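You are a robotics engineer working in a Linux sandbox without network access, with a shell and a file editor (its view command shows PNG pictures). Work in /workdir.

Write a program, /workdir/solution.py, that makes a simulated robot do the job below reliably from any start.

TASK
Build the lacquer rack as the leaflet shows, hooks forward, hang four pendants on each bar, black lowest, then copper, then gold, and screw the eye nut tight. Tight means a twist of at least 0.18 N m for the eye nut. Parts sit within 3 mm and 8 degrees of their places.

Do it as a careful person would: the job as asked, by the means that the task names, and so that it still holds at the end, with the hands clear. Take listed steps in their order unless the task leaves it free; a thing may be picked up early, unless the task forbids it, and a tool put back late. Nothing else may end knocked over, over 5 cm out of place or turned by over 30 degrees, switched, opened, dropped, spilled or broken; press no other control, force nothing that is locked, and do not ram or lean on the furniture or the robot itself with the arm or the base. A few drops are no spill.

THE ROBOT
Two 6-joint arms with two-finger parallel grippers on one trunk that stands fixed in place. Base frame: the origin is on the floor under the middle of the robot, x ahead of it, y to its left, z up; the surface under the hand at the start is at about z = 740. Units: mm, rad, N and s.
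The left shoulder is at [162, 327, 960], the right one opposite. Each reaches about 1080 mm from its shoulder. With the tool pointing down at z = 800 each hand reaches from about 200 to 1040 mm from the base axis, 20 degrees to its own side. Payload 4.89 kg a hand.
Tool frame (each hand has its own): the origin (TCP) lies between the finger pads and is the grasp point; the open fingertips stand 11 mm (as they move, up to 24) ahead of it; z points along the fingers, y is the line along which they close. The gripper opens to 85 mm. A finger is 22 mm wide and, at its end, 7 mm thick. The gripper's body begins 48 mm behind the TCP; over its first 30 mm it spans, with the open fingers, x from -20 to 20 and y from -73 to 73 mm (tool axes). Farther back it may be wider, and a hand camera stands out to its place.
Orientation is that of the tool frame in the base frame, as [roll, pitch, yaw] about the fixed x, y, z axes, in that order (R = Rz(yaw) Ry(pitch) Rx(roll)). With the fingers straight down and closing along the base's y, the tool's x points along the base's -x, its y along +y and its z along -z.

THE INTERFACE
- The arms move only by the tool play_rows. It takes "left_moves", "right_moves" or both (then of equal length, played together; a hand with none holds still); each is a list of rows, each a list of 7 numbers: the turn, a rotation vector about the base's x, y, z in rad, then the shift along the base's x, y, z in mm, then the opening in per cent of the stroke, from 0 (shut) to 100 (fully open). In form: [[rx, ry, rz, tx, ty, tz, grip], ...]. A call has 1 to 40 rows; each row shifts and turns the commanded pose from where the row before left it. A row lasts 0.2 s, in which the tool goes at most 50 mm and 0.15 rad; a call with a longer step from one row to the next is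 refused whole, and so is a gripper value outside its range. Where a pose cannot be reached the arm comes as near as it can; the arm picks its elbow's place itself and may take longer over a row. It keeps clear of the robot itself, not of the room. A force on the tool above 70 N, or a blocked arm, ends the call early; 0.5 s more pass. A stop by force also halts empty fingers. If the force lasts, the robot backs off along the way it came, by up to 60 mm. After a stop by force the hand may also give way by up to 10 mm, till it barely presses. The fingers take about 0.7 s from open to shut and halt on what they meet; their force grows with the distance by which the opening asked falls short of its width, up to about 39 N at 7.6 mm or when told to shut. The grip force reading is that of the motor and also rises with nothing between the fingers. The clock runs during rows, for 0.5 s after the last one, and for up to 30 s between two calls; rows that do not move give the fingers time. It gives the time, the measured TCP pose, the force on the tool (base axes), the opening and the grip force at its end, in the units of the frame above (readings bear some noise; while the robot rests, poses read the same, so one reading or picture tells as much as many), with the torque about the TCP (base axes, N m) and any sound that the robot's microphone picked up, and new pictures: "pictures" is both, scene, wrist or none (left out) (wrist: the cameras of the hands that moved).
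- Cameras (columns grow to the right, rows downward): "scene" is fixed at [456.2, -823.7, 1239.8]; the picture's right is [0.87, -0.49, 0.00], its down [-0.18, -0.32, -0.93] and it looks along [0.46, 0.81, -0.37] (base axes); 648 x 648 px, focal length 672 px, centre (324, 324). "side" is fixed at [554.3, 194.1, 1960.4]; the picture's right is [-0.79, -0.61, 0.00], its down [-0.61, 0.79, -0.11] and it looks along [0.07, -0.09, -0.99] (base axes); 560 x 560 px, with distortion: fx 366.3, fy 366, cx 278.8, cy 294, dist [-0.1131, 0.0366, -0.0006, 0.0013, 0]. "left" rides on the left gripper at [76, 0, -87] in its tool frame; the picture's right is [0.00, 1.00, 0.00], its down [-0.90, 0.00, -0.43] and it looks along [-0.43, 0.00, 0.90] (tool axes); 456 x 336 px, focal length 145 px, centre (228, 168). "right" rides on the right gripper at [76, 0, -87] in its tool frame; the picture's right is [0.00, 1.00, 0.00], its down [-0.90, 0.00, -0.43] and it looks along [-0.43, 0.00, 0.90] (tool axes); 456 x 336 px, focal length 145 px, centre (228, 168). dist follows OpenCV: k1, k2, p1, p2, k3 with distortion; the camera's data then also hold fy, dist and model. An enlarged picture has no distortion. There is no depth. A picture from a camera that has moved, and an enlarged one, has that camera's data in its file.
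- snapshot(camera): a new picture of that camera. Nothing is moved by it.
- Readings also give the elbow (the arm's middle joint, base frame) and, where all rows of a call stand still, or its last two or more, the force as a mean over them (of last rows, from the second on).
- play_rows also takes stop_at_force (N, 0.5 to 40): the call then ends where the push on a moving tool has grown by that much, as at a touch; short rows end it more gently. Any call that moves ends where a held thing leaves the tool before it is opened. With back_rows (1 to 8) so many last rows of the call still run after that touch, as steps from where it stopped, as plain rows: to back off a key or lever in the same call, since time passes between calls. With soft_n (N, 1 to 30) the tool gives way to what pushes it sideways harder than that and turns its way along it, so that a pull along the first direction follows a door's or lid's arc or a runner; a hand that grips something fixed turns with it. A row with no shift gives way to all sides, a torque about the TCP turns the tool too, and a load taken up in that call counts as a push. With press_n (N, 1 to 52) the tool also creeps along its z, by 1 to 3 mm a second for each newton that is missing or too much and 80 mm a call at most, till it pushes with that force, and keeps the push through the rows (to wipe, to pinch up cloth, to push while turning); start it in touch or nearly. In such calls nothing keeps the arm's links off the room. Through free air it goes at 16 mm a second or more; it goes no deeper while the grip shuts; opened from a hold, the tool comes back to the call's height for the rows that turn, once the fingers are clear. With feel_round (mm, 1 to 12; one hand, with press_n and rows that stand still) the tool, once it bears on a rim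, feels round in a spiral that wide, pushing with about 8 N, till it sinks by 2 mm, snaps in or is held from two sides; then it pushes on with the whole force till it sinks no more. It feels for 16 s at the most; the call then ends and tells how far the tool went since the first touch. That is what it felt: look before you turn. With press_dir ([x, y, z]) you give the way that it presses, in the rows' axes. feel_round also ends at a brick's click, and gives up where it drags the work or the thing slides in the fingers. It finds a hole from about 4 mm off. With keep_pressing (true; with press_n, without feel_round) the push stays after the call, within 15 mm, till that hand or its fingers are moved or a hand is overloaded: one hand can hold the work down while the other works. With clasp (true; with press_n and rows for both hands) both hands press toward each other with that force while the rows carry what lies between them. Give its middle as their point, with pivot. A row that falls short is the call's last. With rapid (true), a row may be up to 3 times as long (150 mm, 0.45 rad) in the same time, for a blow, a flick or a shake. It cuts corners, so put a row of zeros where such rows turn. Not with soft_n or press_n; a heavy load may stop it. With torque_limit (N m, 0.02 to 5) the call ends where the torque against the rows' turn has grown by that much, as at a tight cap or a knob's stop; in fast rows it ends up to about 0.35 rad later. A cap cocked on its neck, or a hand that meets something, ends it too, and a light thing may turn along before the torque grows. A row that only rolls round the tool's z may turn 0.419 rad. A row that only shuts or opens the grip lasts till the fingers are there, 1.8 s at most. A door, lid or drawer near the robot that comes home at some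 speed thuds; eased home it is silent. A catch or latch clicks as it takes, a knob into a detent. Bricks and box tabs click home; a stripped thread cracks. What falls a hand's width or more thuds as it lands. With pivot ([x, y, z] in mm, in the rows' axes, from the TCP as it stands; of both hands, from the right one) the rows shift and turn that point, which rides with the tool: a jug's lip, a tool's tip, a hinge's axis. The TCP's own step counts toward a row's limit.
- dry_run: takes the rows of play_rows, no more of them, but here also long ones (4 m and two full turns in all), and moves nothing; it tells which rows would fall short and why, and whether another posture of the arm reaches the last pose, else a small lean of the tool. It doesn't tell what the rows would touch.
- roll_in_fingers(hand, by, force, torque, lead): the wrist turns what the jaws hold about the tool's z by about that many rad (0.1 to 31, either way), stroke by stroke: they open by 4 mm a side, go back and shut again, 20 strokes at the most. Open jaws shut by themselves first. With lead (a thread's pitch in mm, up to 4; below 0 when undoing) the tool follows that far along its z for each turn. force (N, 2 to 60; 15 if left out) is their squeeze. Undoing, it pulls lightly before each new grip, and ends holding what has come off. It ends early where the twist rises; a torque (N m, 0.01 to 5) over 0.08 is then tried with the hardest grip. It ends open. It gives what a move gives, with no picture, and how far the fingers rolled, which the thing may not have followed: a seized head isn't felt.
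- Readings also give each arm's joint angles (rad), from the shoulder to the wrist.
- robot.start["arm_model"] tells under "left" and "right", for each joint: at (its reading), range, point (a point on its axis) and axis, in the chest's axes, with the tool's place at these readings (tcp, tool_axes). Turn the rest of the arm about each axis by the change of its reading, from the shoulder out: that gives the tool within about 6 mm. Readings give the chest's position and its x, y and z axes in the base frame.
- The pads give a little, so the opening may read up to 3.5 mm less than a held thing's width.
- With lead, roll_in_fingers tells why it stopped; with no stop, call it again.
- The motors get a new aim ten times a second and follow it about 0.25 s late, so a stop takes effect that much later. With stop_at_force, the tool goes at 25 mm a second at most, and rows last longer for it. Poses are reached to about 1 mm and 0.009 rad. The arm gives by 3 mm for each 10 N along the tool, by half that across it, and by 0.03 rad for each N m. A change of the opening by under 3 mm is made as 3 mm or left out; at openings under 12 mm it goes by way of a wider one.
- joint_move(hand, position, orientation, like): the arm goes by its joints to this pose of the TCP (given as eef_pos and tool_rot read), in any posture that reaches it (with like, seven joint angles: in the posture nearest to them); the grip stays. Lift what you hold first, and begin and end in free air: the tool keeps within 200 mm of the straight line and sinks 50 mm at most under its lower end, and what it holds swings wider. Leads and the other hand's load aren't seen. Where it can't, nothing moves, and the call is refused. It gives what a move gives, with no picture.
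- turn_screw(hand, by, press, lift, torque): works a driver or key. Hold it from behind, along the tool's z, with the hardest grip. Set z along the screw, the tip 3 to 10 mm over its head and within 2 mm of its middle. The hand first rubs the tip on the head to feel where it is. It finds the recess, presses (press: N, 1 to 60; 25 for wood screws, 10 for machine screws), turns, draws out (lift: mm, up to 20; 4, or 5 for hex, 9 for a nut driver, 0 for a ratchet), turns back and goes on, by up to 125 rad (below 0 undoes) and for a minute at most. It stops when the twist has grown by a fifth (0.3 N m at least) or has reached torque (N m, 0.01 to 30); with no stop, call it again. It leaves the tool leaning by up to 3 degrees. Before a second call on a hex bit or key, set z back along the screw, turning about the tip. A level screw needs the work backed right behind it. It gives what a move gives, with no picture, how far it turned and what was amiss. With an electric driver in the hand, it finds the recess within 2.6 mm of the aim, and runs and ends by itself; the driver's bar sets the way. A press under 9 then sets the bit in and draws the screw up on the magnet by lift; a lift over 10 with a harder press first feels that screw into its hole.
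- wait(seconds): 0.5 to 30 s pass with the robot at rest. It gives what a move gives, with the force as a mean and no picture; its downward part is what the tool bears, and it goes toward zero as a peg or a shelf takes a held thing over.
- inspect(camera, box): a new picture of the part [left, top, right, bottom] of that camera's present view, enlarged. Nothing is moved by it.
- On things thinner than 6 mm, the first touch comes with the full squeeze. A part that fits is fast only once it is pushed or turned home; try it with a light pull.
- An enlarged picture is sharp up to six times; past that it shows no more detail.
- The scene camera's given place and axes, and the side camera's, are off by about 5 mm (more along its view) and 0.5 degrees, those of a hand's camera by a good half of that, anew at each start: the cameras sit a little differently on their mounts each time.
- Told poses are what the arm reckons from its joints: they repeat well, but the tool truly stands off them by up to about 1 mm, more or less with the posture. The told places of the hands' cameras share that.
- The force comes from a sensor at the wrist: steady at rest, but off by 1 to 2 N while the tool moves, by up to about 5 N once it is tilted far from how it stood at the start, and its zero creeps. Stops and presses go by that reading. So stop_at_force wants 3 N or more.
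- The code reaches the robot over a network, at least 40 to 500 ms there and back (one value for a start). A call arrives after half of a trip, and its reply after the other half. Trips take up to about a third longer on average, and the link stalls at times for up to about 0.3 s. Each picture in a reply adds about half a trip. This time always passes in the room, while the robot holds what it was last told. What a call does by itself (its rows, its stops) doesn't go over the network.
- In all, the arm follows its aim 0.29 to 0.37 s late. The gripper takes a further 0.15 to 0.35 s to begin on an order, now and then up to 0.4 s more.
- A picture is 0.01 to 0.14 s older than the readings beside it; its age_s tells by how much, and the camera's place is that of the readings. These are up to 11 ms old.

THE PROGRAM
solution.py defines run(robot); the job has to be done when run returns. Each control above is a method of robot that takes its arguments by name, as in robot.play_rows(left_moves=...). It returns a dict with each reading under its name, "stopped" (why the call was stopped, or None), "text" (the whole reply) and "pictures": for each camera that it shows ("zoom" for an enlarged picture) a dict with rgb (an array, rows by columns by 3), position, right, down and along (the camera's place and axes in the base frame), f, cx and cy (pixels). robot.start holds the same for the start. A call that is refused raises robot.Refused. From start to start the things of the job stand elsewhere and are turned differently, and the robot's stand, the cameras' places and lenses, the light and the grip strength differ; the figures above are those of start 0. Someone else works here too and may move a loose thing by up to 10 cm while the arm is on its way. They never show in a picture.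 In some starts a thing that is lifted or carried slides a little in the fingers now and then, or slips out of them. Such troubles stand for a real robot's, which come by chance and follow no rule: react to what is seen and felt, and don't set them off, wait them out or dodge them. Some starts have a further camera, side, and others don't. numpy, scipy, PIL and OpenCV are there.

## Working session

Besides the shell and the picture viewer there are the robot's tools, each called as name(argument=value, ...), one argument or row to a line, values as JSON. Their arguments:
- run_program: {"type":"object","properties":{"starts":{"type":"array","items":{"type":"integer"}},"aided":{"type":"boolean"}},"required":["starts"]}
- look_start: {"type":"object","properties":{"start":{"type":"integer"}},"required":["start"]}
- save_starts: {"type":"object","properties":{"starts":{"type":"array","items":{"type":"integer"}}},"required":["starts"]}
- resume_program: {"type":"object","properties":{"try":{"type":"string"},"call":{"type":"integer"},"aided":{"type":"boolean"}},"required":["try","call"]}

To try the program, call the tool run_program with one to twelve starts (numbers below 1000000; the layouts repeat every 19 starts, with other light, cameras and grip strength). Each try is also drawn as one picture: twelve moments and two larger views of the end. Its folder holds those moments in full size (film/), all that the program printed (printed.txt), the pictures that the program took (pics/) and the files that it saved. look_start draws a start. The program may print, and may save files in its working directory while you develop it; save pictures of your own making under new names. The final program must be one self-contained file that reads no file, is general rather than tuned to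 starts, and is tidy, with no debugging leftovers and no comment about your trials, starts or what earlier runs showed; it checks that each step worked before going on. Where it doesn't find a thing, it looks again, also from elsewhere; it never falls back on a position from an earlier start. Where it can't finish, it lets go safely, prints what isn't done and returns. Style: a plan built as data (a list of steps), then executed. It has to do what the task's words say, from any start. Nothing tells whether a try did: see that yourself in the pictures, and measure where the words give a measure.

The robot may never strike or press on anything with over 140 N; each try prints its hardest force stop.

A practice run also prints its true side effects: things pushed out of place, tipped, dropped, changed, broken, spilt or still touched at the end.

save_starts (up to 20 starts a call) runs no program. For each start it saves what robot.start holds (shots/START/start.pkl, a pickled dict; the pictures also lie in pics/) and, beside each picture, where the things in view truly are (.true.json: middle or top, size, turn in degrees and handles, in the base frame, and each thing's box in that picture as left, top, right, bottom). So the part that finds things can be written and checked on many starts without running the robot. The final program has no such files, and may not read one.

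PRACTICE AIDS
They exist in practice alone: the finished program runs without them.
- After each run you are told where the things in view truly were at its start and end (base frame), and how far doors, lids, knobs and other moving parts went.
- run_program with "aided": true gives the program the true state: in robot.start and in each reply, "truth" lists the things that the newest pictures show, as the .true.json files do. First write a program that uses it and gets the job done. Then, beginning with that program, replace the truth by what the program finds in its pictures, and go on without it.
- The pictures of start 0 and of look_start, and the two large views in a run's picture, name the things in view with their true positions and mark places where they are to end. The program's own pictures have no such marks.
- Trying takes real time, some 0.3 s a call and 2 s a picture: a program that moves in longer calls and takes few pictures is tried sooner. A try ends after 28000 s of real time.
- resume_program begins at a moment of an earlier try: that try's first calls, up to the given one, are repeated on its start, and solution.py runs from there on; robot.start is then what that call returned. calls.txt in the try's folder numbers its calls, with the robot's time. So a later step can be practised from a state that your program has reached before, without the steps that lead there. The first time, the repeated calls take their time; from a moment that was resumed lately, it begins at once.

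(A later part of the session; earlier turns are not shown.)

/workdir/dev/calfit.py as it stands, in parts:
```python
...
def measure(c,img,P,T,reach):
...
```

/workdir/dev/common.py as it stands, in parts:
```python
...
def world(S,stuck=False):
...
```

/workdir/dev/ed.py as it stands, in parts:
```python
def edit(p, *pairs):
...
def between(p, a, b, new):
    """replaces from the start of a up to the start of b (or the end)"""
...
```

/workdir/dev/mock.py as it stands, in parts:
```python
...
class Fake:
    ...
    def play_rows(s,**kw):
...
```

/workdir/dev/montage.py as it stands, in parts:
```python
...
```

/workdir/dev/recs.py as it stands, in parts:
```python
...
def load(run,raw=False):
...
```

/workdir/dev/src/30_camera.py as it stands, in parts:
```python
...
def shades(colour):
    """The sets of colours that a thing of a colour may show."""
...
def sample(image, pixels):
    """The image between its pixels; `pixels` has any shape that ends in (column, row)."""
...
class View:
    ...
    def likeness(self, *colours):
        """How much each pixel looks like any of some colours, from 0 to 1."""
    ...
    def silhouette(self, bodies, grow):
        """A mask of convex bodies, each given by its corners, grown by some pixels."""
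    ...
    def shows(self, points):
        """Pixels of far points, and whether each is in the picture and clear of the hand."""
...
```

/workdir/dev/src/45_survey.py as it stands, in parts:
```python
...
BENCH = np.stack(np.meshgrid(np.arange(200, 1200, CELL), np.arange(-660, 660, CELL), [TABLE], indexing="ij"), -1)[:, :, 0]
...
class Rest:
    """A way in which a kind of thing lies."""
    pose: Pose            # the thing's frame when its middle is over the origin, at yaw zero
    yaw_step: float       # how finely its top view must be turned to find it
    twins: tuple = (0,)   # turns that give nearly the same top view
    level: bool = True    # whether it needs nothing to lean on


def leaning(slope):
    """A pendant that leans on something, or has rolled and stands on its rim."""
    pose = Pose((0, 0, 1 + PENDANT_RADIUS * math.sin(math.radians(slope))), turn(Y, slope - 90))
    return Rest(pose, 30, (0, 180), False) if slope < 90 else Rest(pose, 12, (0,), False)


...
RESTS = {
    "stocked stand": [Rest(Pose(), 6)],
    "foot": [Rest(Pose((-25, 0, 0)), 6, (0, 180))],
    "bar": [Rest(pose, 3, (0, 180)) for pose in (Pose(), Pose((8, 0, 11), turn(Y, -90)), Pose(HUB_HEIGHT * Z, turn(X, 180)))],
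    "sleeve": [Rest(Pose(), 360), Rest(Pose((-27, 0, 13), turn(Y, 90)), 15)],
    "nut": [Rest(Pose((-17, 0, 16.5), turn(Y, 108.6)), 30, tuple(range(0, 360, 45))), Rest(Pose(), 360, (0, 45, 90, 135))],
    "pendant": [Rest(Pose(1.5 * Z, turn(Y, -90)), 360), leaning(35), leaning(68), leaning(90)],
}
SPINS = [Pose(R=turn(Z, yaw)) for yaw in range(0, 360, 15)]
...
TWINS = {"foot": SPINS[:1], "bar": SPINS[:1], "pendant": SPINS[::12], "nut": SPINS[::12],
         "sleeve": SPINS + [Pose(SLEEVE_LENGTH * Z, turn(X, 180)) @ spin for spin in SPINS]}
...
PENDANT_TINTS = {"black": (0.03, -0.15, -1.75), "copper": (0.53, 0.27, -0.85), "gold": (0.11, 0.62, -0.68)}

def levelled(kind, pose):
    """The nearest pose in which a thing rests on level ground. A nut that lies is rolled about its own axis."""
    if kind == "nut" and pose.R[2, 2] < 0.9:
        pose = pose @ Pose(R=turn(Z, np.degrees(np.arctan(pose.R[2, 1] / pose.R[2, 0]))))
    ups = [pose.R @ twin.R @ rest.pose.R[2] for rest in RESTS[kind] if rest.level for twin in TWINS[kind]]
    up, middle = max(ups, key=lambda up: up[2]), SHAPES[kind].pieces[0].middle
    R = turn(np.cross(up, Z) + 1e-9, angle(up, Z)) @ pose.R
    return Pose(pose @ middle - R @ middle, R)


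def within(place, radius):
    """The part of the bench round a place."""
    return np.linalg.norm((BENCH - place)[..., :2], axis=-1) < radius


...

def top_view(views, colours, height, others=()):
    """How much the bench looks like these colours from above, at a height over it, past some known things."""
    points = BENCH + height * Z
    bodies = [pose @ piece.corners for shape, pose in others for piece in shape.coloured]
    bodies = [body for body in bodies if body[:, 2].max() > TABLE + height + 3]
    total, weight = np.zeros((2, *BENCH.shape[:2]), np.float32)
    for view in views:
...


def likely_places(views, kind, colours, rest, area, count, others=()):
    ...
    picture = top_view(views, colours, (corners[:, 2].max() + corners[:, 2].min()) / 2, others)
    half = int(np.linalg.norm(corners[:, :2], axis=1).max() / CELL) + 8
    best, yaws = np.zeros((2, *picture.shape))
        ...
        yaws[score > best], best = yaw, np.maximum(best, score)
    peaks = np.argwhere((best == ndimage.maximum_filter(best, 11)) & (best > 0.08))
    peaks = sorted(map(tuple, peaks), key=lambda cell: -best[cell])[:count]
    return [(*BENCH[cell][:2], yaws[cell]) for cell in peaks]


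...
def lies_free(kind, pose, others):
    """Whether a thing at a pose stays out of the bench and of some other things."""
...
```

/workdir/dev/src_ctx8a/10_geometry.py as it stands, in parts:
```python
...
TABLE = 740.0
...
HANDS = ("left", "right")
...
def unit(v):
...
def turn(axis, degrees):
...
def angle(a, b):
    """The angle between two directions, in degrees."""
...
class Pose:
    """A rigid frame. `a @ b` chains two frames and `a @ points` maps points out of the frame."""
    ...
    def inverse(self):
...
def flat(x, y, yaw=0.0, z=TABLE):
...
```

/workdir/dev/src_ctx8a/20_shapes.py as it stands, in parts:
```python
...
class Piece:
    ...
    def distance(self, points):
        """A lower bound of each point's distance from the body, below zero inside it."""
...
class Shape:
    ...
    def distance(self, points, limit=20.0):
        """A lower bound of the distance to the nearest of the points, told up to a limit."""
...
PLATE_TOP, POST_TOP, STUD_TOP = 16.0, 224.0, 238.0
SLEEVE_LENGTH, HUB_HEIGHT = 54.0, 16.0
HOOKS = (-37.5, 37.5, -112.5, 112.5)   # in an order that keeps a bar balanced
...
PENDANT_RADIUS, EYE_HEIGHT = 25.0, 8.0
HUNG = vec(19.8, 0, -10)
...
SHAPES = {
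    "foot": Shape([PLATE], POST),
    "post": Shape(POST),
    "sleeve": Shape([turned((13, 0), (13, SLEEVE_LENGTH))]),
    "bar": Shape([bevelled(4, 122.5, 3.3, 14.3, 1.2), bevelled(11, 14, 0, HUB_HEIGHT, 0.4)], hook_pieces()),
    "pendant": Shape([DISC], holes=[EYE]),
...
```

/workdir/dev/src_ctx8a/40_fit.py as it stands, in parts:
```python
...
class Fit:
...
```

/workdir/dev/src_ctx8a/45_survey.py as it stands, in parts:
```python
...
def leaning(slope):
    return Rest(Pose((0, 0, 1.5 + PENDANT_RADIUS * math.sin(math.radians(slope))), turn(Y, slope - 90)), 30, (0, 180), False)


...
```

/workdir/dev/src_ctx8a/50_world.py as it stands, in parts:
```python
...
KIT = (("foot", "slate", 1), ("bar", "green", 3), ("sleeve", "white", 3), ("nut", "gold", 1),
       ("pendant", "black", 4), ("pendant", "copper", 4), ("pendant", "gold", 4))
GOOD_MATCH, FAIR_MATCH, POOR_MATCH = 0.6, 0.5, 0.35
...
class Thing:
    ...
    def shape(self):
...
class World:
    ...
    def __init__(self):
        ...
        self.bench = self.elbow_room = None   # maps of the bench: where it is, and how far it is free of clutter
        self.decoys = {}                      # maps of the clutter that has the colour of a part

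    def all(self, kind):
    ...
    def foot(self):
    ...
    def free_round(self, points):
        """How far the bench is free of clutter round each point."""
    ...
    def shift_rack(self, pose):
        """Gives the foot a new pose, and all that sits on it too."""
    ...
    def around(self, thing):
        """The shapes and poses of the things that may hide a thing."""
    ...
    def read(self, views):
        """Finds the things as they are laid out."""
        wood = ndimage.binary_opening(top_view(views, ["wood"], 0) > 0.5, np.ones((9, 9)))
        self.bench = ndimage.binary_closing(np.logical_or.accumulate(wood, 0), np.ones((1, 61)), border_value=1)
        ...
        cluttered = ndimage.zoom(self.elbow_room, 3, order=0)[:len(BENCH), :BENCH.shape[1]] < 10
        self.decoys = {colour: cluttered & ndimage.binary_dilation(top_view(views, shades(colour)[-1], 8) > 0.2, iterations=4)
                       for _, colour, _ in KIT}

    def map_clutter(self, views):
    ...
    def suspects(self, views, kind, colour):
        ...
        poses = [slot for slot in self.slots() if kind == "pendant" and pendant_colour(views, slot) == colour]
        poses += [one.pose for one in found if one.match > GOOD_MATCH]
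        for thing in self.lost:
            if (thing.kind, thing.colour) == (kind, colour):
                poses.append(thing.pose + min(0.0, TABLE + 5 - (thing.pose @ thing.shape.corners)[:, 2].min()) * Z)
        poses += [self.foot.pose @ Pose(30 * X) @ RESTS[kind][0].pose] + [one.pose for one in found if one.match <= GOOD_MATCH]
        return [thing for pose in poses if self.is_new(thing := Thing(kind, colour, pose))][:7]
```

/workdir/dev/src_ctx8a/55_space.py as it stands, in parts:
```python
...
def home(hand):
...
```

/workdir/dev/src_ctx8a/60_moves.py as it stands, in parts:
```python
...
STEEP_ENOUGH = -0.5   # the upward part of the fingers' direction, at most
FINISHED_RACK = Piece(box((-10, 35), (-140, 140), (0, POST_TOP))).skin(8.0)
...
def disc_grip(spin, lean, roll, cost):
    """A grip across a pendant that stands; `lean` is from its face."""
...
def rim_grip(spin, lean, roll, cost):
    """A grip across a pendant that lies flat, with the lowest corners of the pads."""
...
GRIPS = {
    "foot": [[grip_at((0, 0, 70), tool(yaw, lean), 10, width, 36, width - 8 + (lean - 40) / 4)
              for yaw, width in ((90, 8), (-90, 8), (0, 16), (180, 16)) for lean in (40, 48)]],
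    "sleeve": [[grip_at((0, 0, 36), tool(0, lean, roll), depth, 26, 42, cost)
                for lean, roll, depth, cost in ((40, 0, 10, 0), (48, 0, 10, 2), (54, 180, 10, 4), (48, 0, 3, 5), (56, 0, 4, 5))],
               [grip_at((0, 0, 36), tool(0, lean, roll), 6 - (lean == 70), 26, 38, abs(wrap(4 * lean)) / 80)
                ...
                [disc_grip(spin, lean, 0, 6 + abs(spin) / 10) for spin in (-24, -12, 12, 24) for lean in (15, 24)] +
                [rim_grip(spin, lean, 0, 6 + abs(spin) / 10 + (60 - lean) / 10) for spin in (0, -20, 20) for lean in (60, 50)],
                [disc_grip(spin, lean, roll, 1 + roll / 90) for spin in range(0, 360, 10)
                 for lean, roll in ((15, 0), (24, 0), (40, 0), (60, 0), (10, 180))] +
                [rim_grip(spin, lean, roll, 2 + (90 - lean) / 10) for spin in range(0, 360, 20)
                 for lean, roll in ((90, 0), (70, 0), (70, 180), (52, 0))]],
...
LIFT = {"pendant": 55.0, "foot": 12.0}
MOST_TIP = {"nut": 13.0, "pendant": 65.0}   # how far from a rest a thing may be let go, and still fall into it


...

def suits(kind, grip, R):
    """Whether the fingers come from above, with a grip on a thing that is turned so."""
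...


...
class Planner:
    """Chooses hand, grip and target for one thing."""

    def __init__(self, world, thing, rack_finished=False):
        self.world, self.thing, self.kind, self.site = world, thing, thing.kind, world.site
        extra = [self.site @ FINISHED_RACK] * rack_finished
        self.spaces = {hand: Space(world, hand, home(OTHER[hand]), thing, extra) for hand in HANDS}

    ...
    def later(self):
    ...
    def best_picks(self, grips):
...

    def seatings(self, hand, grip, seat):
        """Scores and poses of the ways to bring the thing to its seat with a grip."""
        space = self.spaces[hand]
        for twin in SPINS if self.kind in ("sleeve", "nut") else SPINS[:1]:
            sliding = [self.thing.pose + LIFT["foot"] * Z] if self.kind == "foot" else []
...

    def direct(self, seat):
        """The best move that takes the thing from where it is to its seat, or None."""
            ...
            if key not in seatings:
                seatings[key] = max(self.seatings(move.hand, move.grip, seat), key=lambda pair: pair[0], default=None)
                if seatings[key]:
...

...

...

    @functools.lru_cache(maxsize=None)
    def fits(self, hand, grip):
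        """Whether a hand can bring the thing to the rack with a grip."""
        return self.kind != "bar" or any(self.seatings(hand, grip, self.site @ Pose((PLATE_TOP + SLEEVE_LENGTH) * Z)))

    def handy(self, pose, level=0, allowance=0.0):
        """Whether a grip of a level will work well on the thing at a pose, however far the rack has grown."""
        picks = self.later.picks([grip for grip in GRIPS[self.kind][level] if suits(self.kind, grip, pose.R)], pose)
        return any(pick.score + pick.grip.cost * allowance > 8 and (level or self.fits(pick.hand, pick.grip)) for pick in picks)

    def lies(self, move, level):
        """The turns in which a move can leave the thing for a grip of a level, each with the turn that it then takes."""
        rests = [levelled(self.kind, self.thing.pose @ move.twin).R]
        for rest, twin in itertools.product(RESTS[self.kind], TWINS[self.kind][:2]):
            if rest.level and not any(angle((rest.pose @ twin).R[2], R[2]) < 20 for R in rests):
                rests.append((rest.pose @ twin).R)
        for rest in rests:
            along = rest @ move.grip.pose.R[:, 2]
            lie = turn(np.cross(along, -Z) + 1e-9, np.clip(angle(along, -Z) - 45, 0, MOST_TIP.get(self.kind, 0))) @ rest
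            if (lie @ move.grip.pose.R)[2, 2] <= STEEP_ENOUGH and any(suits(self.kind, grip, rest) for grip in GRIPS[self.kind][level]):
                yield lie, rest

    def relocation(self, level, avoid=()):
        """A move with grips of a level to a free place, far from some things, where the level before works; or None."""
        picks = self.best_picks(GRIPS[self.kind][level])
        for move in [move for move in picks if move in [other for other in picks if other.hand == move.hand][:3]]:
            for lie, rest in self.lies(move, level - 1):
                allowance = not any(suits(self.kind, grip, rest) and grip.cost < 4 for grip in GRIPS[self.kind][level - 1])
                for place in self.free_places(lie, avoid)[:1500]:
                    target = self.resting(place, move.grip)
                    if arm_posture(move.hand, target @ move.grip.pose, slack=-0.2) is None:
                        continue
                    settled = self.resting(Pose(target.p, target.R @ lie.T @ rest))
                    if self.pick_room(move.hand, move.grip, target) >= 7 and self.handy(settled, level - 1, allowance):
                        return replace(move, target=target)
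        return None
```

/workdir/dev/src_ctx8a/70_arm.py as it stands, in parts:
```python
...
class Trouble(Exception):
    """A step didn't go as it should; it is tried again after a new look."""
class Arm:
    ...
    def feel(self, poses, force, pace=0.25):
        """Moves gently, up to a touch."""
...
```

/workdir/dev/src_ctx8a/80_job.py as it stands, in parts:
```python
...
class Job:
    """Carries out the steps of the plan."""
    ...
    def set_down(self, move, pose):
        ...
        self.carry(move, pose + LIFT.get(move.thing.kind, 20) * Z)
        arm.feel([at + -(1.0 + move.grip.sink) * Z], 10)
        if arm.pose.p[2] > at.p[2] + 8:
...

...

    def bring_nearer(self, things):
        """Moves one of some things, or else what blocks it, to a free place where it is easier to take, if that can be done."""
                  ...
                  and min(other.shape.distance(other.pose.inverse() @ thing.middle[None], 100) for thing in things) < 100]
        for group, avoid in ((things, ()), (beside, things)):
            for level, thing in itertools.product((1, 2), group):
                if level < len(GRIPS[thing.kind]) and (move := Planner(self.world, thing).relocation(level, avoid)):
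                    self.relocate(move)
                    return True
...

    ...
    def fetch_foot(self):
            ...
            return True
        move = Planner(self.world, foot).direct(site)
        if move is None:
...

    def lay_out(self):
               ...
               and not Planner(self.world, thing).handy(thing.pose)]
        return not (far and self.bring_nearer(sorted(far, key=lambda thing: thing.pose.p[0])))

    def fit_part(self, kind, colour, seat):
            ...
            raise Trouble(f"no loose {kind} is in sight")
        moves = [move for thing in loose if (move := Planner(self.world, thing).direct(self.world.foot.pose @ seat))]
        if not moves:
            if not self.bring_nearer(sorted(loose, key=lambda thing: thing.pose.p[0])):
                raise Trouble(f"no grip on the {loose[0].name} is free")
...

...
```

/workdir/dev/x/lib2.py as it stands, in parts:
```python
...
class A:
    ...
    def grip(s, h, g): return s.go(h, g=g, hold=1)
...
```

View /workdir/dev/v/m1.png

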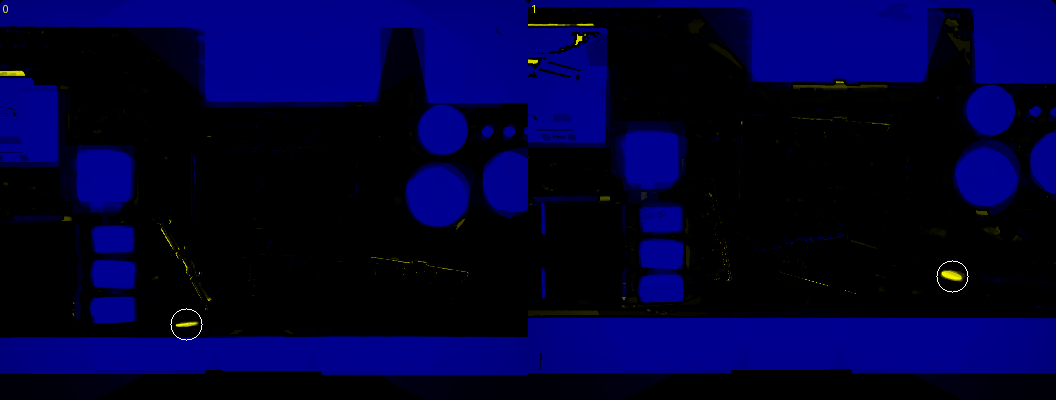

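```bash
cd /workdir && export OMP_NUM_THREADS=1 OPENBLAS_NUM_THREADS=1 && cat > /tmp/e2.py <<'E'
exec(open('/workdir/dev/ed.py').read())
between('45_survey.py','def top_view(','    half = int(','''def top_view(views, measure, height, bodies=()):
    """A measure of the views' pixels as seen from above, at a height over the bench, past some known bodies."""
    points = BENCH + height * Z
    total, weight = np.zeros((2, *BENCH.shape[:2]), np.float32)
    for view in views:
        pixels, shown = view.shows(points)
        steep = shown * (1 - sample(view.silhouette(bodies, 2), pixels)) * np.abs(unit(points - view.camera.p)[..., 2]) ** 4
        total += steep * sample(measure(view), pixels)
        weight += steep
    return total / (weight + 0.02)


def like(*colours):
    return lambda view: view.likeness(*colours)


def not_wood(view):
    return cv2.dilate(1 - view.likeness("wood"), np.ones((3, 3), np.uint8))


def peaks(picture, least, count):
    """The cells of the highest peaks of a map of the bench."""
    cells = np.argwhere((picture == ndimage.maximum_filter(picture, 11)) & (picture > least))
    return sorted(map(tuple, cells), key=lambda cell: -picture[cell])[:count]


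def likely_places(views, kind, colours, rest, area, count, others=()):
    """The places (x, y, yaw) within an area where the top view looks most like a thing at rest."""
    bodies = [rest.pose @ piece.corners for piece in SHAPES[kind].coloured]
    corners, colours = np.vstack(bodies), [*colours, *PENDANT_TINTS] if kind == "stocked stand" else colours
    height = (corners[:, 2].max() + corners[:, 2].min()) / 2
    known = [pose @ piece.corners for shape, pose in others for piece in shape.coloured]
    picture = top_view(views, like(*colours), height, [body for body in known if body[:, 2].max() > TABLE + height + 3])
''')
edit('45_survey.py',('''    peaks = np.argwhere((best == ndimage.maximum_filter(best, 11)) & (best > 0.08))
    peaks = sorted(map(tuple, peaks), key=lambda cell: -best[cell])[:count]
    return [(*BENCH[cell][:2], yaws[cell]) for cell in peaks]''','''    return [(*BENCH[cell][:2], yaws[cell]) for cell in peaks(best, 0.08, count)]'''),
('''    level: bool = True    # whether it needs nothing to lean on
''','''    level: bool = True    # whether it needs nothing to lean on
    tip: float = 0.0      # how far from it a thing may be let go, and still fall into it
'''),
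('''    """A pendant that leans on something, or has rolled and stands on its rim."""
    pose = Pose((0, 0, 1 + PENDANT_RADIUS * math.sin(math.radians(slope))), turn(Y, slope - 90))
    return Rest(pose, 30, (0, 180), False) if slope < 90 else Rest(pose, 12, (0,), False)''',
'''    return Rest(Pose((0, 0, 1.5 + PENDANT_RADIUS * math.sin(math.radians(slope))), turn(Y, slope - 90)), 30, (0, 180), False)'''),
('''tuple(range(0, 360, 45))), Rest(Pose(), 360, (0, 45, 90, 135))],''','''tuple(range(0, 360, 45)), tip=13),
            Rest(Pose(), 360, (0, 45, 90, 135), tip=13)],'''),
('''turn(Y, -90)), 360), leaning(35), leaning(68), leaning(90)]''','''turn(Y, -90)), 360, tip=65), Rest(Pose(PENDANT_RADIUS * Z), 12), leaning(35), leaning(68)]'''))
between('45_survey.py','def levelled(','def within(','''def levelled(kind, pose):
    """The nearest pose in which a thing rests on level ground. A nut that lies is rolled about its own axis."""
    if kind == "nut" and pose.R[2, 2] < 0.9:
        pose = pose @ Pose(R=turn(Z, np.degrees(np.arctan(pose.R[2, 1] / pose.R[2, 0]))))
    ups = [pose.R @ twin.R @ rest.pose.R[2] for rest in RESTS[kind] if rest.level for twin in TWINS[kind]]
    ups += [unit(Z - pose.R[2, 0] * pose.R[:, 0] + 1e-9)] * (kind == "pendant")
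    up, middle = max(ups, key=lambda up: up[2]), SHAPES[kind].pieces[0].middle
    R = turn(np.cross(up, Z) + 1e-9, angle(up, Z)) @ pose.R
    return Pose(pose @ middle - R @ middle, R)


''')
edit('50_world.py',('''        self.decoys = {}   ''','''        self.bare = None                      # where nothing but the job's things stood at first
        self.decoys = {}   '''),
('top_view(views, ["wood"], 0)','top_view(views, like("wood"), 0)'),
('''        self.decoys = {colour: cluttered & ndimage.binary_dilation(top_view(views, shades(colour)[-1], 8) > 0.2, iterations=4)
                       for _, colour, _ in KIT}
''','''        self.bare = ~cluttered & (ndimage.maximum_filter(self.unknown(views), 5) < 0.3)
        self.decoys = {colour: cluttered & ndimage.binary_dilation(top_view(views, like(*shades(colour)[-1]), 8) > 0.2, iterations=4)
                       for _, colour, _ in KIT}

    def unknown(self, views):
        """A map of what stands on the bench besides the known things."""
        return top_view(views, not_wood, 22, [thing.pose @ piece.corners for thing in self.things for piece in thing.shape.pieces])
'''),
('''        poses += [one.pose for one in found if one.match > GOOD_MATCH]
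''','''        poses += [one.pose for one in found if one.match > GOOD_MATCH]
        news = ndimage.gaussian_filter((self.bare & (self.unknown(views) > 0.4)).astype(float), 4)
        poses += [Pose(BENCH[cell]) @ RESTS[kind][0].pose for cell in peaks(news, 0.12, 3)]
'''),('pose))][:7]','pose))][:8]'))
edit('60_moves.py',('''MOST_TIP = {"nut": 13.0, "pendant": 65.0}   # how far from a rest a thing may be let go, and still fall into it
''',''),
('''                [rim_grip(spin, lean, 0, 6 + abs(spin) / 10 + (60 - lean) / 10) for spin in (0, -20, 20) for lean in (60, 50)],
''','''                [rim_grip(spin, lean, 0, 6 + abs(spin) / 10 + (60 - lean) / 10) for spin in (0, -20, 20) for lean in (60, 50)],
                [disc_grip(spin, lean, 0, abs(spin) / 20) for spin in range(-45, 46, 15) for lean in (15, 30)] +
                [rim_grip(spin, lean, 0, abs(spin) / 20 + abs(lean - 50) / 5) for spin in (0, -20, 20) for lean in (44, 50, 56)],
'''),
('''    def __init__(self, world, thing, rack_finished=False):
        self.world, self.thing, self.kind, self.site = world, thing, thing.kind, world.site
''','''    def __init__(self, world, thing, seat=None, rack_finished=False):
        self.world, self.thing, self.kind, self.site = world, thing, thing.kind, world.site
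        self.seat = seat or thing.kind == "bar" and self.site @ Pose((PLATE_TOP + SLEEVE_LENGTH) * Z)
'''),
('''    def direct(self, seat):''','''    def direct(self):'''),
('self.seatings(move.hand, move.grip, seat), key','self.seatings(move.hand, move.grip), key'),
('def seatings(self, hand, grip, seat):','def seatings(self, hand, grip):'),
('        space = self.spaces[hand]\n        for twin in SPINS','        space, seat = self.spaces[hand], self.seat\n        for twin in SPINS'))
between('60_moves.py','    @functools.lru_cache(maxsize=None)\n    def fits(','                for place in self.free_places','''    def fits(self, hand, grip):
        """Whether a hand can bring the thing to its seat with a grip, as far as that is known."""
        if (hand, grip) not in self.fitting:
            self.fitting[hand, grip] = not self.seat or any(self.seatings(hand, grip))
        return self.fitting[hand, grip]

    def useful(self, level, R):
        """The grips of a level that may serve when the thing is turned so."""
        return [grip for grip in GRIPS[self.kind][level]
                if suits(self.kind, grip, R) and (level or any(self.fits(hand, grip) for hand in HANDS))]

    def handy(self, pose, level=0):
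        """Whether a grip of a level will work well on the thing at a pose, however far the rack has grown."""
        grips = self.useful(level, pose.R)
        allowance = all(grip.cost >= 4 for grip in grips)
        return any(pick.score + pick.grip.cost * allowance > 8 and (level or self.fits(pick.hand, pick.grip))
                   for pick in self.later.picks(grips, pose))

    def lies(self, move, level):
        """The turns in which a move can leave the thing for a grip of a level, each with the turn that it then takes."""
        now = levelled(self.kind, self.thing.pose @ move.twin).R
        rests = [((rest.pose @ twin).R, rest.tip) for rest in RESTS[self.kind] if rest.level for twin in TWINS[self.kind][:2]]
        rests.sort(key=lambda rest: angle(rest[0][2], now[2]))
        for number, (rest, tip) in enumerate(rests):
            along = rest @ move.grip.pose.R[:, 2]
            lie = turn(np.cross(along, -Z) + 1e-9, np.clip(angle(along, -Z) - 45, 0, tip)) @ rest
            is_other = all(angle(rest[2], R[2]) > 20 for R, _ in rests[:number])
            if is_other and (lie @ move.grip.pose.R)[2, 2] <= STEEP_ENOUGH and self.useful(level, rest):
                yield lie, rest

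    def relocation(self, level, avoid=()):
        """A move with grips of a level to a free place, far from some things, where the level before works; or None."""
        picks = self.best_picks(GRIPS[self.kind][level])
        for move in [move for move in picks if move in [other for other in picks if other.hand == move.hand][:3]]:
            for lie, rest in self.lies(move, level - 1):
''')
edit('60_moves.py',('self.handy(settled, level - 1, allowance)','self.handy(settled, level - 1)'),
('''        extra = [self.site @ FINISHED_RACK] * rack_finished
''','''        self.fitting, extra = {}, [self.site @ FINISHED_RACK] * rack_finished
'''))
edit('80_job.py',('Planner(self.world, foot).direct(site)','Planner(self.world, foot, site).direct()'),
('''        moves = [move for thing in loose if (move := Planner(self.world, thing).direct(self.world.foot.pose @ seat))]''',
'''        moves = [move for thing in loose if (move := Planner(self.world, thing, self.world.foot.pose @ seat).direct())]'''),
('''            if not self.bring_nearer(sorted(loose, key=lambda thing: thing.pose.p[0])):''','''            if not self.bring_nearer(loose, self.world.foot.pose @ seat):'''),
('self.bring_nearer(sorted(far, key=lambda thing: thing.pose.p[0]))','self.bring_nearer(far)'),
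('def bring_nearer(self, things):','def bring_nearer(self, things, seat=None):'),
('''        for group, avoid in ((things, ()), (beside, things)):
            for level, thing in itertools.product((1, 2), group):
                if level < len(GRIPS[thing.kind]) and (move := Planner(self.world, thing).relocation(level, avoid)):
''','''        for group, goal, avoid in ((things, seat, ()), (beside, None, things)):
            for level, thing in itertools.product((1, 2), sorted(group, key=lambda thing: thing.pose.p[0])):
                if level < len(GRIPS[thing.kind]) and (move := Planner(self.world, thing, goal).relocation(level, avoid)):
'''),('arm.feel([at + -(1.0 + move.grip.sink) * Z], 10)','arm.feel([at + -1.5 * Z], 10)'))
E
python3 /tmp/e2.py; cat dev/mock.py; cat dev/mkworld.py; cat dev/mockall.sh
```

```text
"""offline planner test with perfect perception: python3 dev/mock.py LAYOUT..."""
exec(open('/workdir/dev/common.py').read())
class Fake:
    class Refused(Exception): pass
    def __init__(s,n):
        s.start=shot(n); s.s=dict(s.start,pictures={},stopped=None); s.P={h:tpose(s.s,h) for h in HANDS}; s.n=0; s.job=None
    def play_rows(s,**kw):
        s.n+=1; s.s['stopped']=None
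        for h in HANDS:
            P=s.P[h]; rows=kw.get(h+'_moves',[])
            assert len(rows)<=40
            for r in rows:
                assert np.linalg.norm(r[3:6])<=50 and np.linalg.norm(r[:3])<=.15,r
                P=P.nudged(np.r_[r[3:6],r[:3]])
                if arm_posture(h,P,.1) is None: print('   NO IK',h,P.p.round(),P.R[:,2].round(2))
            if rows:
                g=rows[-1][6]*.85; s.s[h+'_finger_gap']=g if g>0 else (s.move.grip.width or 22); n=len(rows)
            if 'feel_round' in kw and rows: P=P+-9*Z
            s.P[h]=P; s.s[h+'_eef_pos']=P.p.tolist(); s.s[h+'_tool_rot']=Rotation.from_matrix(P.R).as_euler('xyz').tolist()
        s.s['time']+=1.3+.2*n*(2 if 'stop_at_force' in kw else 1); return dict(s.s)
    def roll_in_fingers(s,hand,**kw):
        s.P[hand]=s.P[hand]+-5*Z; s.s[hand+'_eef_pos']=s.P[hand].p.tolist(); s.s['time']+=200; return dict(s.s,stopped='twist')
def survey(self):
    for p in LOOKOUTS[:1]: self.move_both({h:lookout(h,p) for h in HANDS})
    if self.world.things:
        pickle.dump([(t.kind,t.colour,t.pose.p,t.pose.R,t.seat and t.seat.p) for t in self.world.things],open(f'/tmp/stuck{S}.pkl','wb')); raise SystemExit('RESURVEY')
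    self.surveys+=1
    return []
def read(self,views):
    T,self.clutter,self.elbow_room=pickle.load(open(f'/workdir/dev/cache/W{S}.pkl','rb'))
    self.things=[Thing(k,c,Pose(p,R)) for k,c,p,R in T]
    self.read_once=True
    print(f' foot yaw {heading(self.foot.pose.R[:,0]):.0f} site {self.site.p[:2].round()}',end='')
Job.survey=survey; World.read=read
import os
if os.environ.get('SITE'): SITE_A,SITE_B,SITE_C=eval(os.environ['SITE'])
Arm.look=lambda s,*a: type('V',(),dict(camera=s.pose@s.mount))
fit=lambda shape,colour,pose,*a: Fit(pose,1,1,100)
def examine(self,thing):
    t=R.move.target
    thing.pose=flat(*t.p[:2],77) if t.R[2,2]>.9 and thing.kind=='nut' else t
    self.world.things.append(thing); return True
Job.examine=examine
best_spin=lambda views,kind,colour,pose,*a: Fit(pose,1,1,100)
_pick=Job.pick
def pick(self,move):
    R.move=move; t=move.thing; at=t.pose@move.twin@move.grip.pose; lv=[i for i,L in enumerate(GRIPS[t.kind]) if any(g is move.grip for g in L)][0]
    if VERB or ALL and t.kind!='pendant' and (lv or move.score<12): print(f"  {t.name} ({t.pose.p[0]:.0f},{t.pose.p[1]:.0f}) {move.hand[0]} L{lv} w{move.grip.width} lean{angle(at.R[:,2],-Z):.0f}>{heading(at.R[:,2]):.0f} s{move.score:.0f}"+('' if lv==0 else f" -> ({move.target.p[0]:.0f},{move.target.p[1]:.0f})"),end=';')
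    return _pick(self,move)
Job.pick=pick
_route=Space.route
def route(self,start,goal,gap,load=None,*a):
    r=_route(self,start,goal,gap,load,*a)
    if r is None and a[0]>10: print(' (tight route)',end='')
    elif r is None:
        print('\n  NOROUTE',self.hand,gap,[ (chart(self.hand,p)[:3].round(),np.degrees(chart(self.hand,p)[3:]).round(),round(self.room(p,gap,load),1),why(self,p,gap)) for p in (start,goal)])
    return r
Space.route=route
_tr=Trouble.__init__
def tr(self,*a):
    w=JOB.world; pickle.dump([(t.kind,t.colour,t.pose.p,t.pose.R,t.seat and t.seat.p) for t in w.things],open(f'/tmp/stuck{S}.pkl','wb'))
    raise SystemExit('TROUBLE '+a[0]+f' rack {len(w.rack)}')
Trouble.__init__=tr
_ji=Job.__init__
def ji(self,r):
    global JOB; JOB=self; _ji(self,r)
Job.__init__=ji
VERB='-v' in sys.argv; ALL='-a' in sys.argv
for S in [int(a) for a in sys.argv[1:] if a[0]!='-']:
    t=time.time(); R=Fake(S); print(f'{S}:',end='')
    try: run(R)
    except SystemExit as e: print(e)
    print(f'   [{R.n} calls, sim {R.s["time"]:.0f} s, cpu {time.time()-t:.0f} s]',flush=True)
exec(open('/workdir/dev/common.py').read())
for s in map(int,sys.argv[1:]):
    t=time.time(); V=cached(s); W=World(); W.read(V)
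    print(s,W.lacking(),len(W.clutter),f'{time.time()-t:.0f}s',end='; ')
    pickle.dump(([(t.kind,t.colour,t.pose.p,t.pose.R) for t in W.things],W.clutter,W.elbow_room),open(f'/workdir/dev/cache/W{s}.pkl','wb'))
cd /workdir; export OMP_NUM_THREADS=1 OPENBLAS_NUM_THREADS=1
(timeout 560 python3 dev/mock.py 0 1 2 3 4 5 6 7 8 > /tmp/mA.txt 2>&1 & timeout 560 python3 dev/mock.py 9 10 11 12 13 14 15 16 17 18 > /tmp/mB.txt 2>&1; wait); cat /tmp/mA.txt /tmp/mB.txt
```

```bash
cd /workdir && export OMP_NUM_THREADS=1 OPENBLAS_NUM_THREADS=1 && cat > /tmp/e3.py <<'E'
exec(open('/workdir/dev/ed.py').read())
edit('60_moves.py',('''        rests.sort(key=lambda rest: angle(rest[0][2], now[2]))
''','''        rests.insert(0, (now, min(rests, key=lambda rest: angle(rest[0][2], now[2]))[1] * (self.kind != "pendant" or abs(now[2, 0]) > 0.5)))
'''))
between('60_moves.py','        now = levelled(self.kind, self.thing.pose @ move.twin).R','    def relocation(','''        rests = [levelled(self.kind, self.thing.pose @ move.twin).R]
        for rest, twin in itertools.product(RESTS[self.kind], TWINS[self.kind][:2]):
            if rest.level and all(angle((rest.pose @ twin).R[2], R[2]) > 20 for R in rests):
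                rests.append((rest.pose @ twin).R)
        for rest in rests:
            along = rest @ move.grip.pose.R[:, 2]
            lie = turn(np.cross(along, -Z) + 1e-9, np.clip(angle(along, -Z) - 45, 0, most_tip(self.kind, rest))) @ rest
            if (lie @ move.grip.pose.R)[2, 2] <= STEEP_ENOUGH and self.useful(level, rest):
                yield lie, rest

''')
edit('60_moves.py',('''def suits(kind''','''def most_tip(kind, rest):
    """How far from a rest a thing may be let go, and still fall into it."""
    return {"nut": 13.0, "pendant": 65.0 * abs(rest[2, 0])}.get(kind, 0.0)


def suits(kind'''))
edit('45_survey.py',('''    tip: float = 0.0      # how far from it a thing may be let go, and still fall into it
''',''),('''tuple(range(0, 360, 45)), tip=13),
            Rest(Pose(), 360, (0, 45, 90, 135), tip=13)],''','''tuple(range(0, 360, 45))), Rest(Pose(), 360, (0, 45, 90, 135))],'''),(', tip=65',''))
edit('/workdir/dev/mock.py',('pose,*a: Fit(pose,1,1,100)\ndef ex','pose,*a,**k: Fit(pose,1,1,100)\ndef ex'),('Arm.look=lambda s,*a:','Arm.look=lambda s,*a,**k:'))
E
python3 /tmp/e3.py; cp -r dev/cache dev/cache_old; (python3 dev/mkworld.py 0 1 2 3 4 5 6 7 8 > /tmp/wa.txt 2>&1 & python3 dev/mkworld.py 9 10 11 12 13 14 15 16 17 18 > /tmp/wb.txt 2>&1; wait); cat /tmp/wa.txt /tmp/wb.txt; python3 - <<'E'
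import pickle,numpy as np
for s in range(19):
    a=pickle.load(open(f'/workdir/dev/cache/W{s}.pkl','rb'))[0]; b=pickle.load(open(f'/workdir/dev/cache_old/W{s}.pkl','rb'))[0]
    print(s,len(a),len(b),round(max(min(np.linalg.norm(x[2]-y[2]) for y in b if y[:2]==x[:2]) for x in a),1),end='; ')
E
```

```text
0 [] 13141 18s; 1 [] 16597 19s; 2 [] 19047 16s; 3 [] 18246 16s; 4 [] 14530 18s; 5 [] 17276 18s; 6 [] 15081 18s; 7 [] 17112 18s; 8 [] 18018 18s; 9 [] 19518 17s; 10 [] 18172 16s; 11 [] 15415 18s; 12 [] 17147 16s; 13 [] 18532 17s; 14 [] 13387 17s; 15 [] 19340 16s; 16 [] 18538 17s; 17 [] 14851 18s; 18 [] 17092 17s; 0 22 22 2.0; 1 22 22 1.1; 2 22 22 0.3; 3 22 22 0.5; 4 22 22 2.7; 5 22 22 0.8; 6 22 22 1.4; 7 22 22 7.8; 8 22 22 0.5; 9 22 22 0.4; 10 22 22 1.3; 11 22 22 0.6; 12 22 22 0.4; 13 22 22 0.9; 14 22 22 2.9; 15 22 22 0.5; 16 22 22 1.6; 17 22 22 0.4; 18 22 22 0.3; 
```

```bash
cd /workdir && export OMP_NUM_THREADS=1 OPENBLAS_NUM_THREADS=1 && python3 - <<'E'
s=open('/workdir/dev/mock.py').read()
s=s.replace("VERB='-v'",'''if '-d' in sys.argv:
    rng=np.random.default_rng(int(os.environ.get('SEED',0))); _fp=Job.fit_part; _done={}
    def fit_part(self,kind,colour,seat):
        if kind!='pendant' or any(t.seat is seat for t in self.world.things): return _fp(self,kind,colour,seat)
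        w=self.world; t=[t for t in w.loose if (t.kind,t.colour)==(kind,colour)][0]; old=t.pose
        while True:
            up=rng.random()<.25; p=w.foot.pose.p+(rng.uniform(-130,260),rng.uniform(-330,330),0)
            t.pose=flat(*p[:2],rng.uniform(0,360))@(Pose(25*Z,turn(X,rng.uniform(0,360))) if up else RESTS['pendant'][0].pose)
            if w.free_round(p[None])[0]>40 and lies_free(kind,t.pose,w.around(t)) and all(np.linalg.norm(o.shape.distance(o.pose.inverse()@(t.pose@t.shape.skin),3))>2 for o in w.things if o is not t): break
        others=[o for o in w.loose if (o.kind,o.colour)==(kind,colour) and o is not t]; t0=time.time(); start=t.pose.p[:2].round()
        for o in others: o.colour='x'
        n=0; Trouble.__init__=_tr
        try:
            while not _fp(self,kind,colour,seat):
                n+=1
                if n>5: raise Trouble('LOOP')
            print(f" {'U' if up else 'F'}{n}/{time.time()-t0:.0f}s",end='',flush=True)
        except Trouble as e:
            print(f"\\n  FAIL {colour} y{seat.p[1]:.0f} {'U' if up else 'F'}{n} from {start} rel {(w.foot.pose.inverse()@t.pose.p).round()} now {t.pose.p.round()} up{t.pose.R[2].round(2)} {time.time()-t0:.0f}s: {e}",flush=True)
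            pickle.dump([(t.kind,t.colour,t.pose.p,t.pose.R,t.seat and t.seat.p) for t in w.things],open(f'/tmp/stuck{S}.pkl','wb'))
            t.pose,t.seat=w.foot.pose@seat,seat; self.carrying=None
            for h in HANDS: R.P[h]=home(h); R.play_rows()
            for a in self.arms.values(): a.readings.update(R.s)
        Trouble.__init__=tr
        for o in others: o.colour=colour
        return True
    Job.fit_part=fit_part
VERB='-v\'''',1)
s=s.replace("R.s[\"time\"]:.0f","R.s[\"time\"]:.0f").replace("        s.n+=1; s.s['stopped']=None\n","        s.n+=1; s.s['stopped']=None; n=0\n")
open('/workdir/dev/mock.py','w').write(s)
E
(timeout 570 python3 dev/mock.py 15 3 9 -d > /tmp/mA.txt 2>&1 & timeout 570 python3 dev/mock.py 6 5 12 -d > /tmp/mB.txt 2>&1; wait); cat /tmp/mA.txt /tmp/mB.txt
```

```text
15: foot yaw 178 site [521. -70.] F2/2s F1/2s
  FAIL black y-112 F1 from [755. 139.] rel [-229. -215.    2.] now [755. 139. 742.] up[1. 0. 0.] 2s: no grip on the black pendant is free
 F1/2s F1/2s U3/4s
  FAIL copper y-112 F6 from [779. 248.] rel [-240. -317.    2.] now [770. 240. 742.] up[1. 0. 0.] 11s: LOOP
 F1/2s F1/2s F2/3s F1/2s
  FAIL gold y112 F0 from [479.  12.] rel [ 44. -80.   2.] now [479.  12. 742.] up[1. 0. 0.] 0s: no grip on the gold pendant is free
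The rack is built.
   [349 calls, sim 1277 s, cpu 51 s]
3: foot yaw -16 site [ 511. -120.] F1/1s U1/5s F1/2s F0/0s F0/1s F0/0s F0/1s F0/1s F1/1s
  FAIL gold y38 F0 from [485. -94.] rel [-32.  18.   2.] now [485. -94. 742.] up[1. 0. 0.] 0s: no grip on the gold pendant is free
 F0/1s F1/2sThe rack is built.
   [240 calls, sim 1045 s, cpu 37 s]
9: foot yaw 71 site [480. -70.] F1/2s F0/1s
  FAIL black y-112 F0 from [ 681. -304.] rel [-157. -265.    1.] now [ 681. -304.  742.] up[1. 0. 0.] 0s: no grip on the black pendant is free
 F1/2s
  FAIL copper y-38 F0 from [731. 112.] rel [ 253. -179.    1.] now [731. 112. 742.] up[1. 0. 0.] 0s: no grip on the copper pendant is free
 F1/1s F0/1s F0/1s F1/2s U3/3s
  FAIL gold y-112 F0 from [569. -18.] rel [ 77. -68.   1.] now [569. -18. 742.] up[1. 0. 0.] 0s: no grip on the gold pendant is free
 F0/1sThe rack is built.
   [241 calls, sim 1006 s, cpu 30 s]
6: foot yaw -24 site [533.  80.] F0/1s F0/1s
  FAIL black y-112 F0 from [767. 289.] rel [130. 286.   2.] now [767. 289. 742.] up[1. 0. 0.] 0s: no grip on the black pendant is free
 F0/0s F2/2s F0/1s F0/1s F0/1s F0/1s F0/1s
  FAIL gold y-112 F0 from [710. -92.] rel [232. -85.   2.] now [710. -92. 742.] up[1. 0. 0.] 0s: no grip on the gold pendant is free
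 U1/4sThe rack is built.
   [223 calls, sim 988 s, cpu 31 s]
5: foot yaw 180 site [520.  30.] U1/134s (tight route)
  NOROUTE left 50 [(array([506., 149., 815.]), array([-38.,  -1.,  92.]), np.float64(5.5), 'hand=5.5'), (array([647.,  95., 815.]), array([-32., -20., 122.]), 15.0, '')]

  FAIL black y38 F0 from [506. 144.] rel [  14. -114.    2.] now [506. 144. 742.] up[1. 0. 0.] 1s: there is no free way for the left hand
 F1/1s F1/2s F1/2s F1/2s F1/2s F2/2s
  FAIL gold y-38 F0 from [493.  56.] rel [ 26. -26.   2.] now [493.  56. 742.] up[1. 0. 0.] 0s: no grip on the gold pendant is free
 F1/2s F2/3s F1/2sThe rack is built.
   [290 calls, sim 1166 s, cpu 174 s]
12: foot yaw -15 site [481.  31.]
  FAIL black y-38 F0 from [464. -27.] rel [ -2. -60.   1.] now [464. -27. 742.] up[1. 0. 0.] 0s: no grip on the black pendant is free
 F1/1s
  FAIL black y-112 F1 from [ 682. -203.] rel [ 256. -172.    1.] now [ 682. -203.  742.] up[1. 0. 0.] 2s: no grip on the black pendant is free
 F0/0s
  FAIL copper y-38 F0 from [732. 212.] rel [193. 242.   1.] now [732. 212. 742.] up[1. 0. 0.] 0s: no grip on the copper pendant is free
 F1/1s F0/1s F0/1s F2/3s U2/2s
  FAIL gold y-112 F0 from [570.  82.] rel [72. 74.  1.] now [570.  82. 742.] up[1. 0. 0.] 0s: no grip on the gold pendant is free
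 F1/2sThe rack is built.
   [244 calls, sim 1027 s, cpu 27 s]
```

```bash
cd /workdir && export OMP_NUM_THREADS=1 OPENBLAS_NUM_THREADS=1 && python3 - <<'E'
s=open('/workdir/dev/mock.py').read()
s=s.replace("            if w.free_round(p[None])[0]>40 and","            if w.foot.shape.coloured[0].distance(w.foot.pose.inverse()@(p+8*Z))<0: t.pose=t.pose+16.5*Z\n            if w.free_round(p[None])[0]>40 and")
s=s.replace("np.linalg.norm(o.shape.distance(o.pose.inverse()@(t.pose@t.shape.skin),3))>2","o.shape.distance(o.pose.inverse()@(t.pose@t.shape.skin),3)>0")
open('/workdir/dev/mock.py','w').write(s)
E
cat > /tmp/a8.py <<'E'
exec(open('/workdir/dev/common.py').read())
w=world(15); w.shift_rack(Pose((521,-70,740),w.foot.pose.R)); w.foot.seat=Pose()
w.things=[t for t in w.things if t.kind!='bar']
t=[t for t in w.things if t.colour=='copper'][0]
t.pose=flat(770,240,30)@RESTS['pendant'][0].pose
for h in (70,140,210):
  for y in HOOKS:
    P=Planner(w,t,w.foot.pose@Pose(HUNG+(0,y,h)))
    print(h,y,[ ''.join(hand[0] for hand in HANDS if P.fits(hand,g)) for g in GRIPS['pendant'][0]])
E
python3 /tmp/a8.py
```

```text
70 -37.5 ['lr', 'lr', 'lr', 'lr', 'lr', '', '', 'lr', '', 'lr', 'lr', 'lr', 'lr', 'lr', '', '', '', '', '', '']
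70 37.5 ['lr', 'lr', 'lr', 'lr', 'lr', '', 'lr', 'lr', 'lr', 'lr', '', 'lr', '', 'lr', '', '', '', '', '', '']
70 -112.5 ['lr', 'lr', 'lr', 'lr', 'lr', 'lr', 'lr', 'lr', 'lr', 'lr', 'lr', 'lr', 'lr', 'lr', '', '', '', '', '', '']
70 112.5 ['lr', 'lr', 'lr', 'lr', 'lr', 'lr', 'lr', 'lr', 'lr', 'lr', 'lr', 'lr', 'lr', 'lr', '', '', '', '', '', '']
140 -37.5 ['lr', 'lr', 'lr', 'lr', 'lr', '', '', 'lr', '', 'lr', 'lr', 'lr', 'lr', 'lr', '', '', '', '', '', '']
140 37.5 ['lr', 'lr', 'lr', 'lr', 'lr', '', 'lr', 'lr', 'lr', 'lr', '', 'lr', '', 'lr', '', '', '', '', '', '']
140 -112.5 ['lr', 'lr', 'lr', 'lr', 'lr', 'lr', 'lr', 'lr', 'lr', 'lr', 'lr', 'lr', 'lr', 'lr', '', '', '', '', '', '']
140 112.5 ['lr', 'lr', 'lr', 'lr', 'lr', 'lr', 'lr', 'lr', 'lr', 'lr', 'lr', 'lr', 'lr', 'lr', '', '', '', '', '', '']
210 -37.5 ['lr', 'lr', 'lr', 'lr', 'lr', '', 'lr', 'lr', 'lr', 'lr', 'lr', 'lr', 'lr', 'lr', '', '', '', '', '', '']
210 37.5 ['lr', 'lr', 'lr', 'lr', 'lr', '', 'lr', 'lr', 'lr', 'lr', 'lr', 'lr', 'lr', 'lr', '', '', '', '', '', '']
210 -112.5 ['lr', 'lr', 'lr', 'lr', 'lr', 'lr', 'lr', 'lr', 'lr', 'lr', 'lr', 'lr', 'lr', 'lr', '', '', '', '', '', '']
210 112.5 ['lr', 'lr', 'lr', 'lr', 'lr', 'lr', 'r', 'lr', 'lr', 'lr', 'lr', 'lr', 'lr', 'lr', '', '', '', '', '', '']
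```

```bash
cd /workdir && export OMP_NUM_THREADS=1 OPENBLAS_NUM_THREADS=1 && (SEED=1 timeout 570 python3 dev/mock.py 15 3 9 0 2 7 -d > /tmp/mA.txt 2>&1 & SEED=2 timeout 570 python3 dev/mock.py 6 5 12 10 14 -d > /tmp/mB.txt 2>&1; wait); cat /tmp/mA.txt /tmp/mB.txt | cut -c1-260
```

```text
15: foot yaw 178 site [521. -70.] F1/2s F1/2s U3/7s F1/2s F1/2s F1/1s F2/4s F1/2s F2/3s F1/2s F1/2s U2/5sThe rack is built.
   [347 calls, sim 1350 s, cpu 54 s]
3: foot yaw -16 site [ 511. -120.] U1/6s F0/0s U0/1s F0/1s F2/3s U3/2s F0/0s F1/2s (tight route)
  NOROUTE left 60 [(array([ 500.,  410., 1050.]), array([ 0.,  0., -0.]), 15.0, ''), (array([ 425., -407.,  814.]), array([   9.,  -57., -198.]), 15.0, 'trunk=12.7')]

  FAIL gold y-38 U1 from [ 481. -401.] rel [  64. -263.   14.] now [ 500. -390.  754.] up[ 0.87  0.47 -0.17] 8s: there is no free way for the left hand

  FAIL gold y38 F0 from [559. -62.] rel [30. 68. 18.] now [559. -62. 758.] up[1. 0. 0.] 0s: no grip on the gold pendant is free
 U1/2s F1/1sThe rack is built.
   [283 calls, sim 1172 s, cpu 47 s]
9: foot yaw 71 site [480. -70.] U1/6s F0/0s U4/3s F0/1s F0/0s F0/1s F0/1s F0/0s F0/0s F0/1s F2/2s U0/1sThe rack is built.
   [260 calls, sim 1092 s, cpu 33 s]
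0: foot yaw 174 site [619. -20.] U1/4s U1/1s F0/1s F0/1s U1/5s F0/1s U0/0s F0/0s U0/0s F0/1s F0/0s F0/0sThe rack is built.
   [254 calls, sim 1046 s, cpu 33 s]
2: foot yaw -150 site [ 496. -120.] F1/1s F0/1s U3/7s U0/1s U0/1s U1/4s F1/2s
  FAIL copper y112 U0 from [ 461. -124.] rel [ 32. -14.  42.] now [ 461. -124.  782.] up[ 0.    0.13 -0.99] 0s: no grip on the copper pendant is free
 F2/2s F2/2s F1/2s F0/1sThe rack is built.
   [296 calls, sim 1201 s, cpu 43 s]
7: foot yaw -179 site [500. -66.] F1/3s
  FAIL black y38 F0 from [520.   9.] rel [-22. -75.  18.] now [520.   9. 758.] up[1. 0. 0.] 0s: no grip on the black pendant is free
 U0/1s F2/4s F1/2s F2/3s F1/3s F1/2s U0/1s U3/4s F2/3s F1/2sThe rack is built.
   [318 calls, sim 1253 s, cpu 53 s]
6: foot yaw -24 site [533.  80.] F1/2s F0/1s F0/1s F1/2s F0/0s F0/1s F1/2s F0/1s F0/1s U1/5s F1/2s F0/1sThe rack is built.
   [261 calls, sim 1171 s, cpu 37 s]
5: foot yaw 180 site [520.  30.] F1/2s U3/5s F1/2s F1/2s F2/2s F2/2s U2/5s F1/2s F2/3s F1/2s F2/3s
  FAIL gold y112 U6 from [734.  69.] rel [-220.  -30.   25.] now [740.  60. 765.] up[ 0.   -0.94  0.35] 36s: LOOP
The rack is built.
   [384 calls, sim 1436 s, cpu 89 s]
12: foot yaw -15 site [481.  31.] F0/1s F1/1s F1/2s F0/1s
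  FAIL copper y-38 U0 from [503.  76.] rel [ 9. 50. 41.] now [503.  76. 782.] up[ 0.   -0.97 -0.25] 0s: no grip on the copper pendant is free
 U0/1s U1/4s F0/1s U0/1s F1/2s U0/1s F1/2sThe rack is built.
   [242 calls, sim 1083 s, cpu 30 s]
10: foot yaw -180 site [ 568. -120.]
  FAIL black y-38 F0 from [534. -55.] rel [ 34. -65.  18.] now [534. -55. 758.] up[1. 0. 0.] 0s: no grip on the black pendant is free
 U0/1s U2/6s F1/1s F0/1s U1/5s F1/1s F1/1s U1/2s F0/0s F0/0s U1/5sThe rack is built.
   [254 calls, sim 1075 s, cpu 41 s]
14: foot yaw -164 site [619. -21.] F0/1s F0/0s F0/0s U0/0s F0/0s F0/1s F0/0s F0/1s F1/1s F1/1s U0/1s U2/3sThe rack is built.
   [238 calls, sim 1013 s, cpu 27 s]
```

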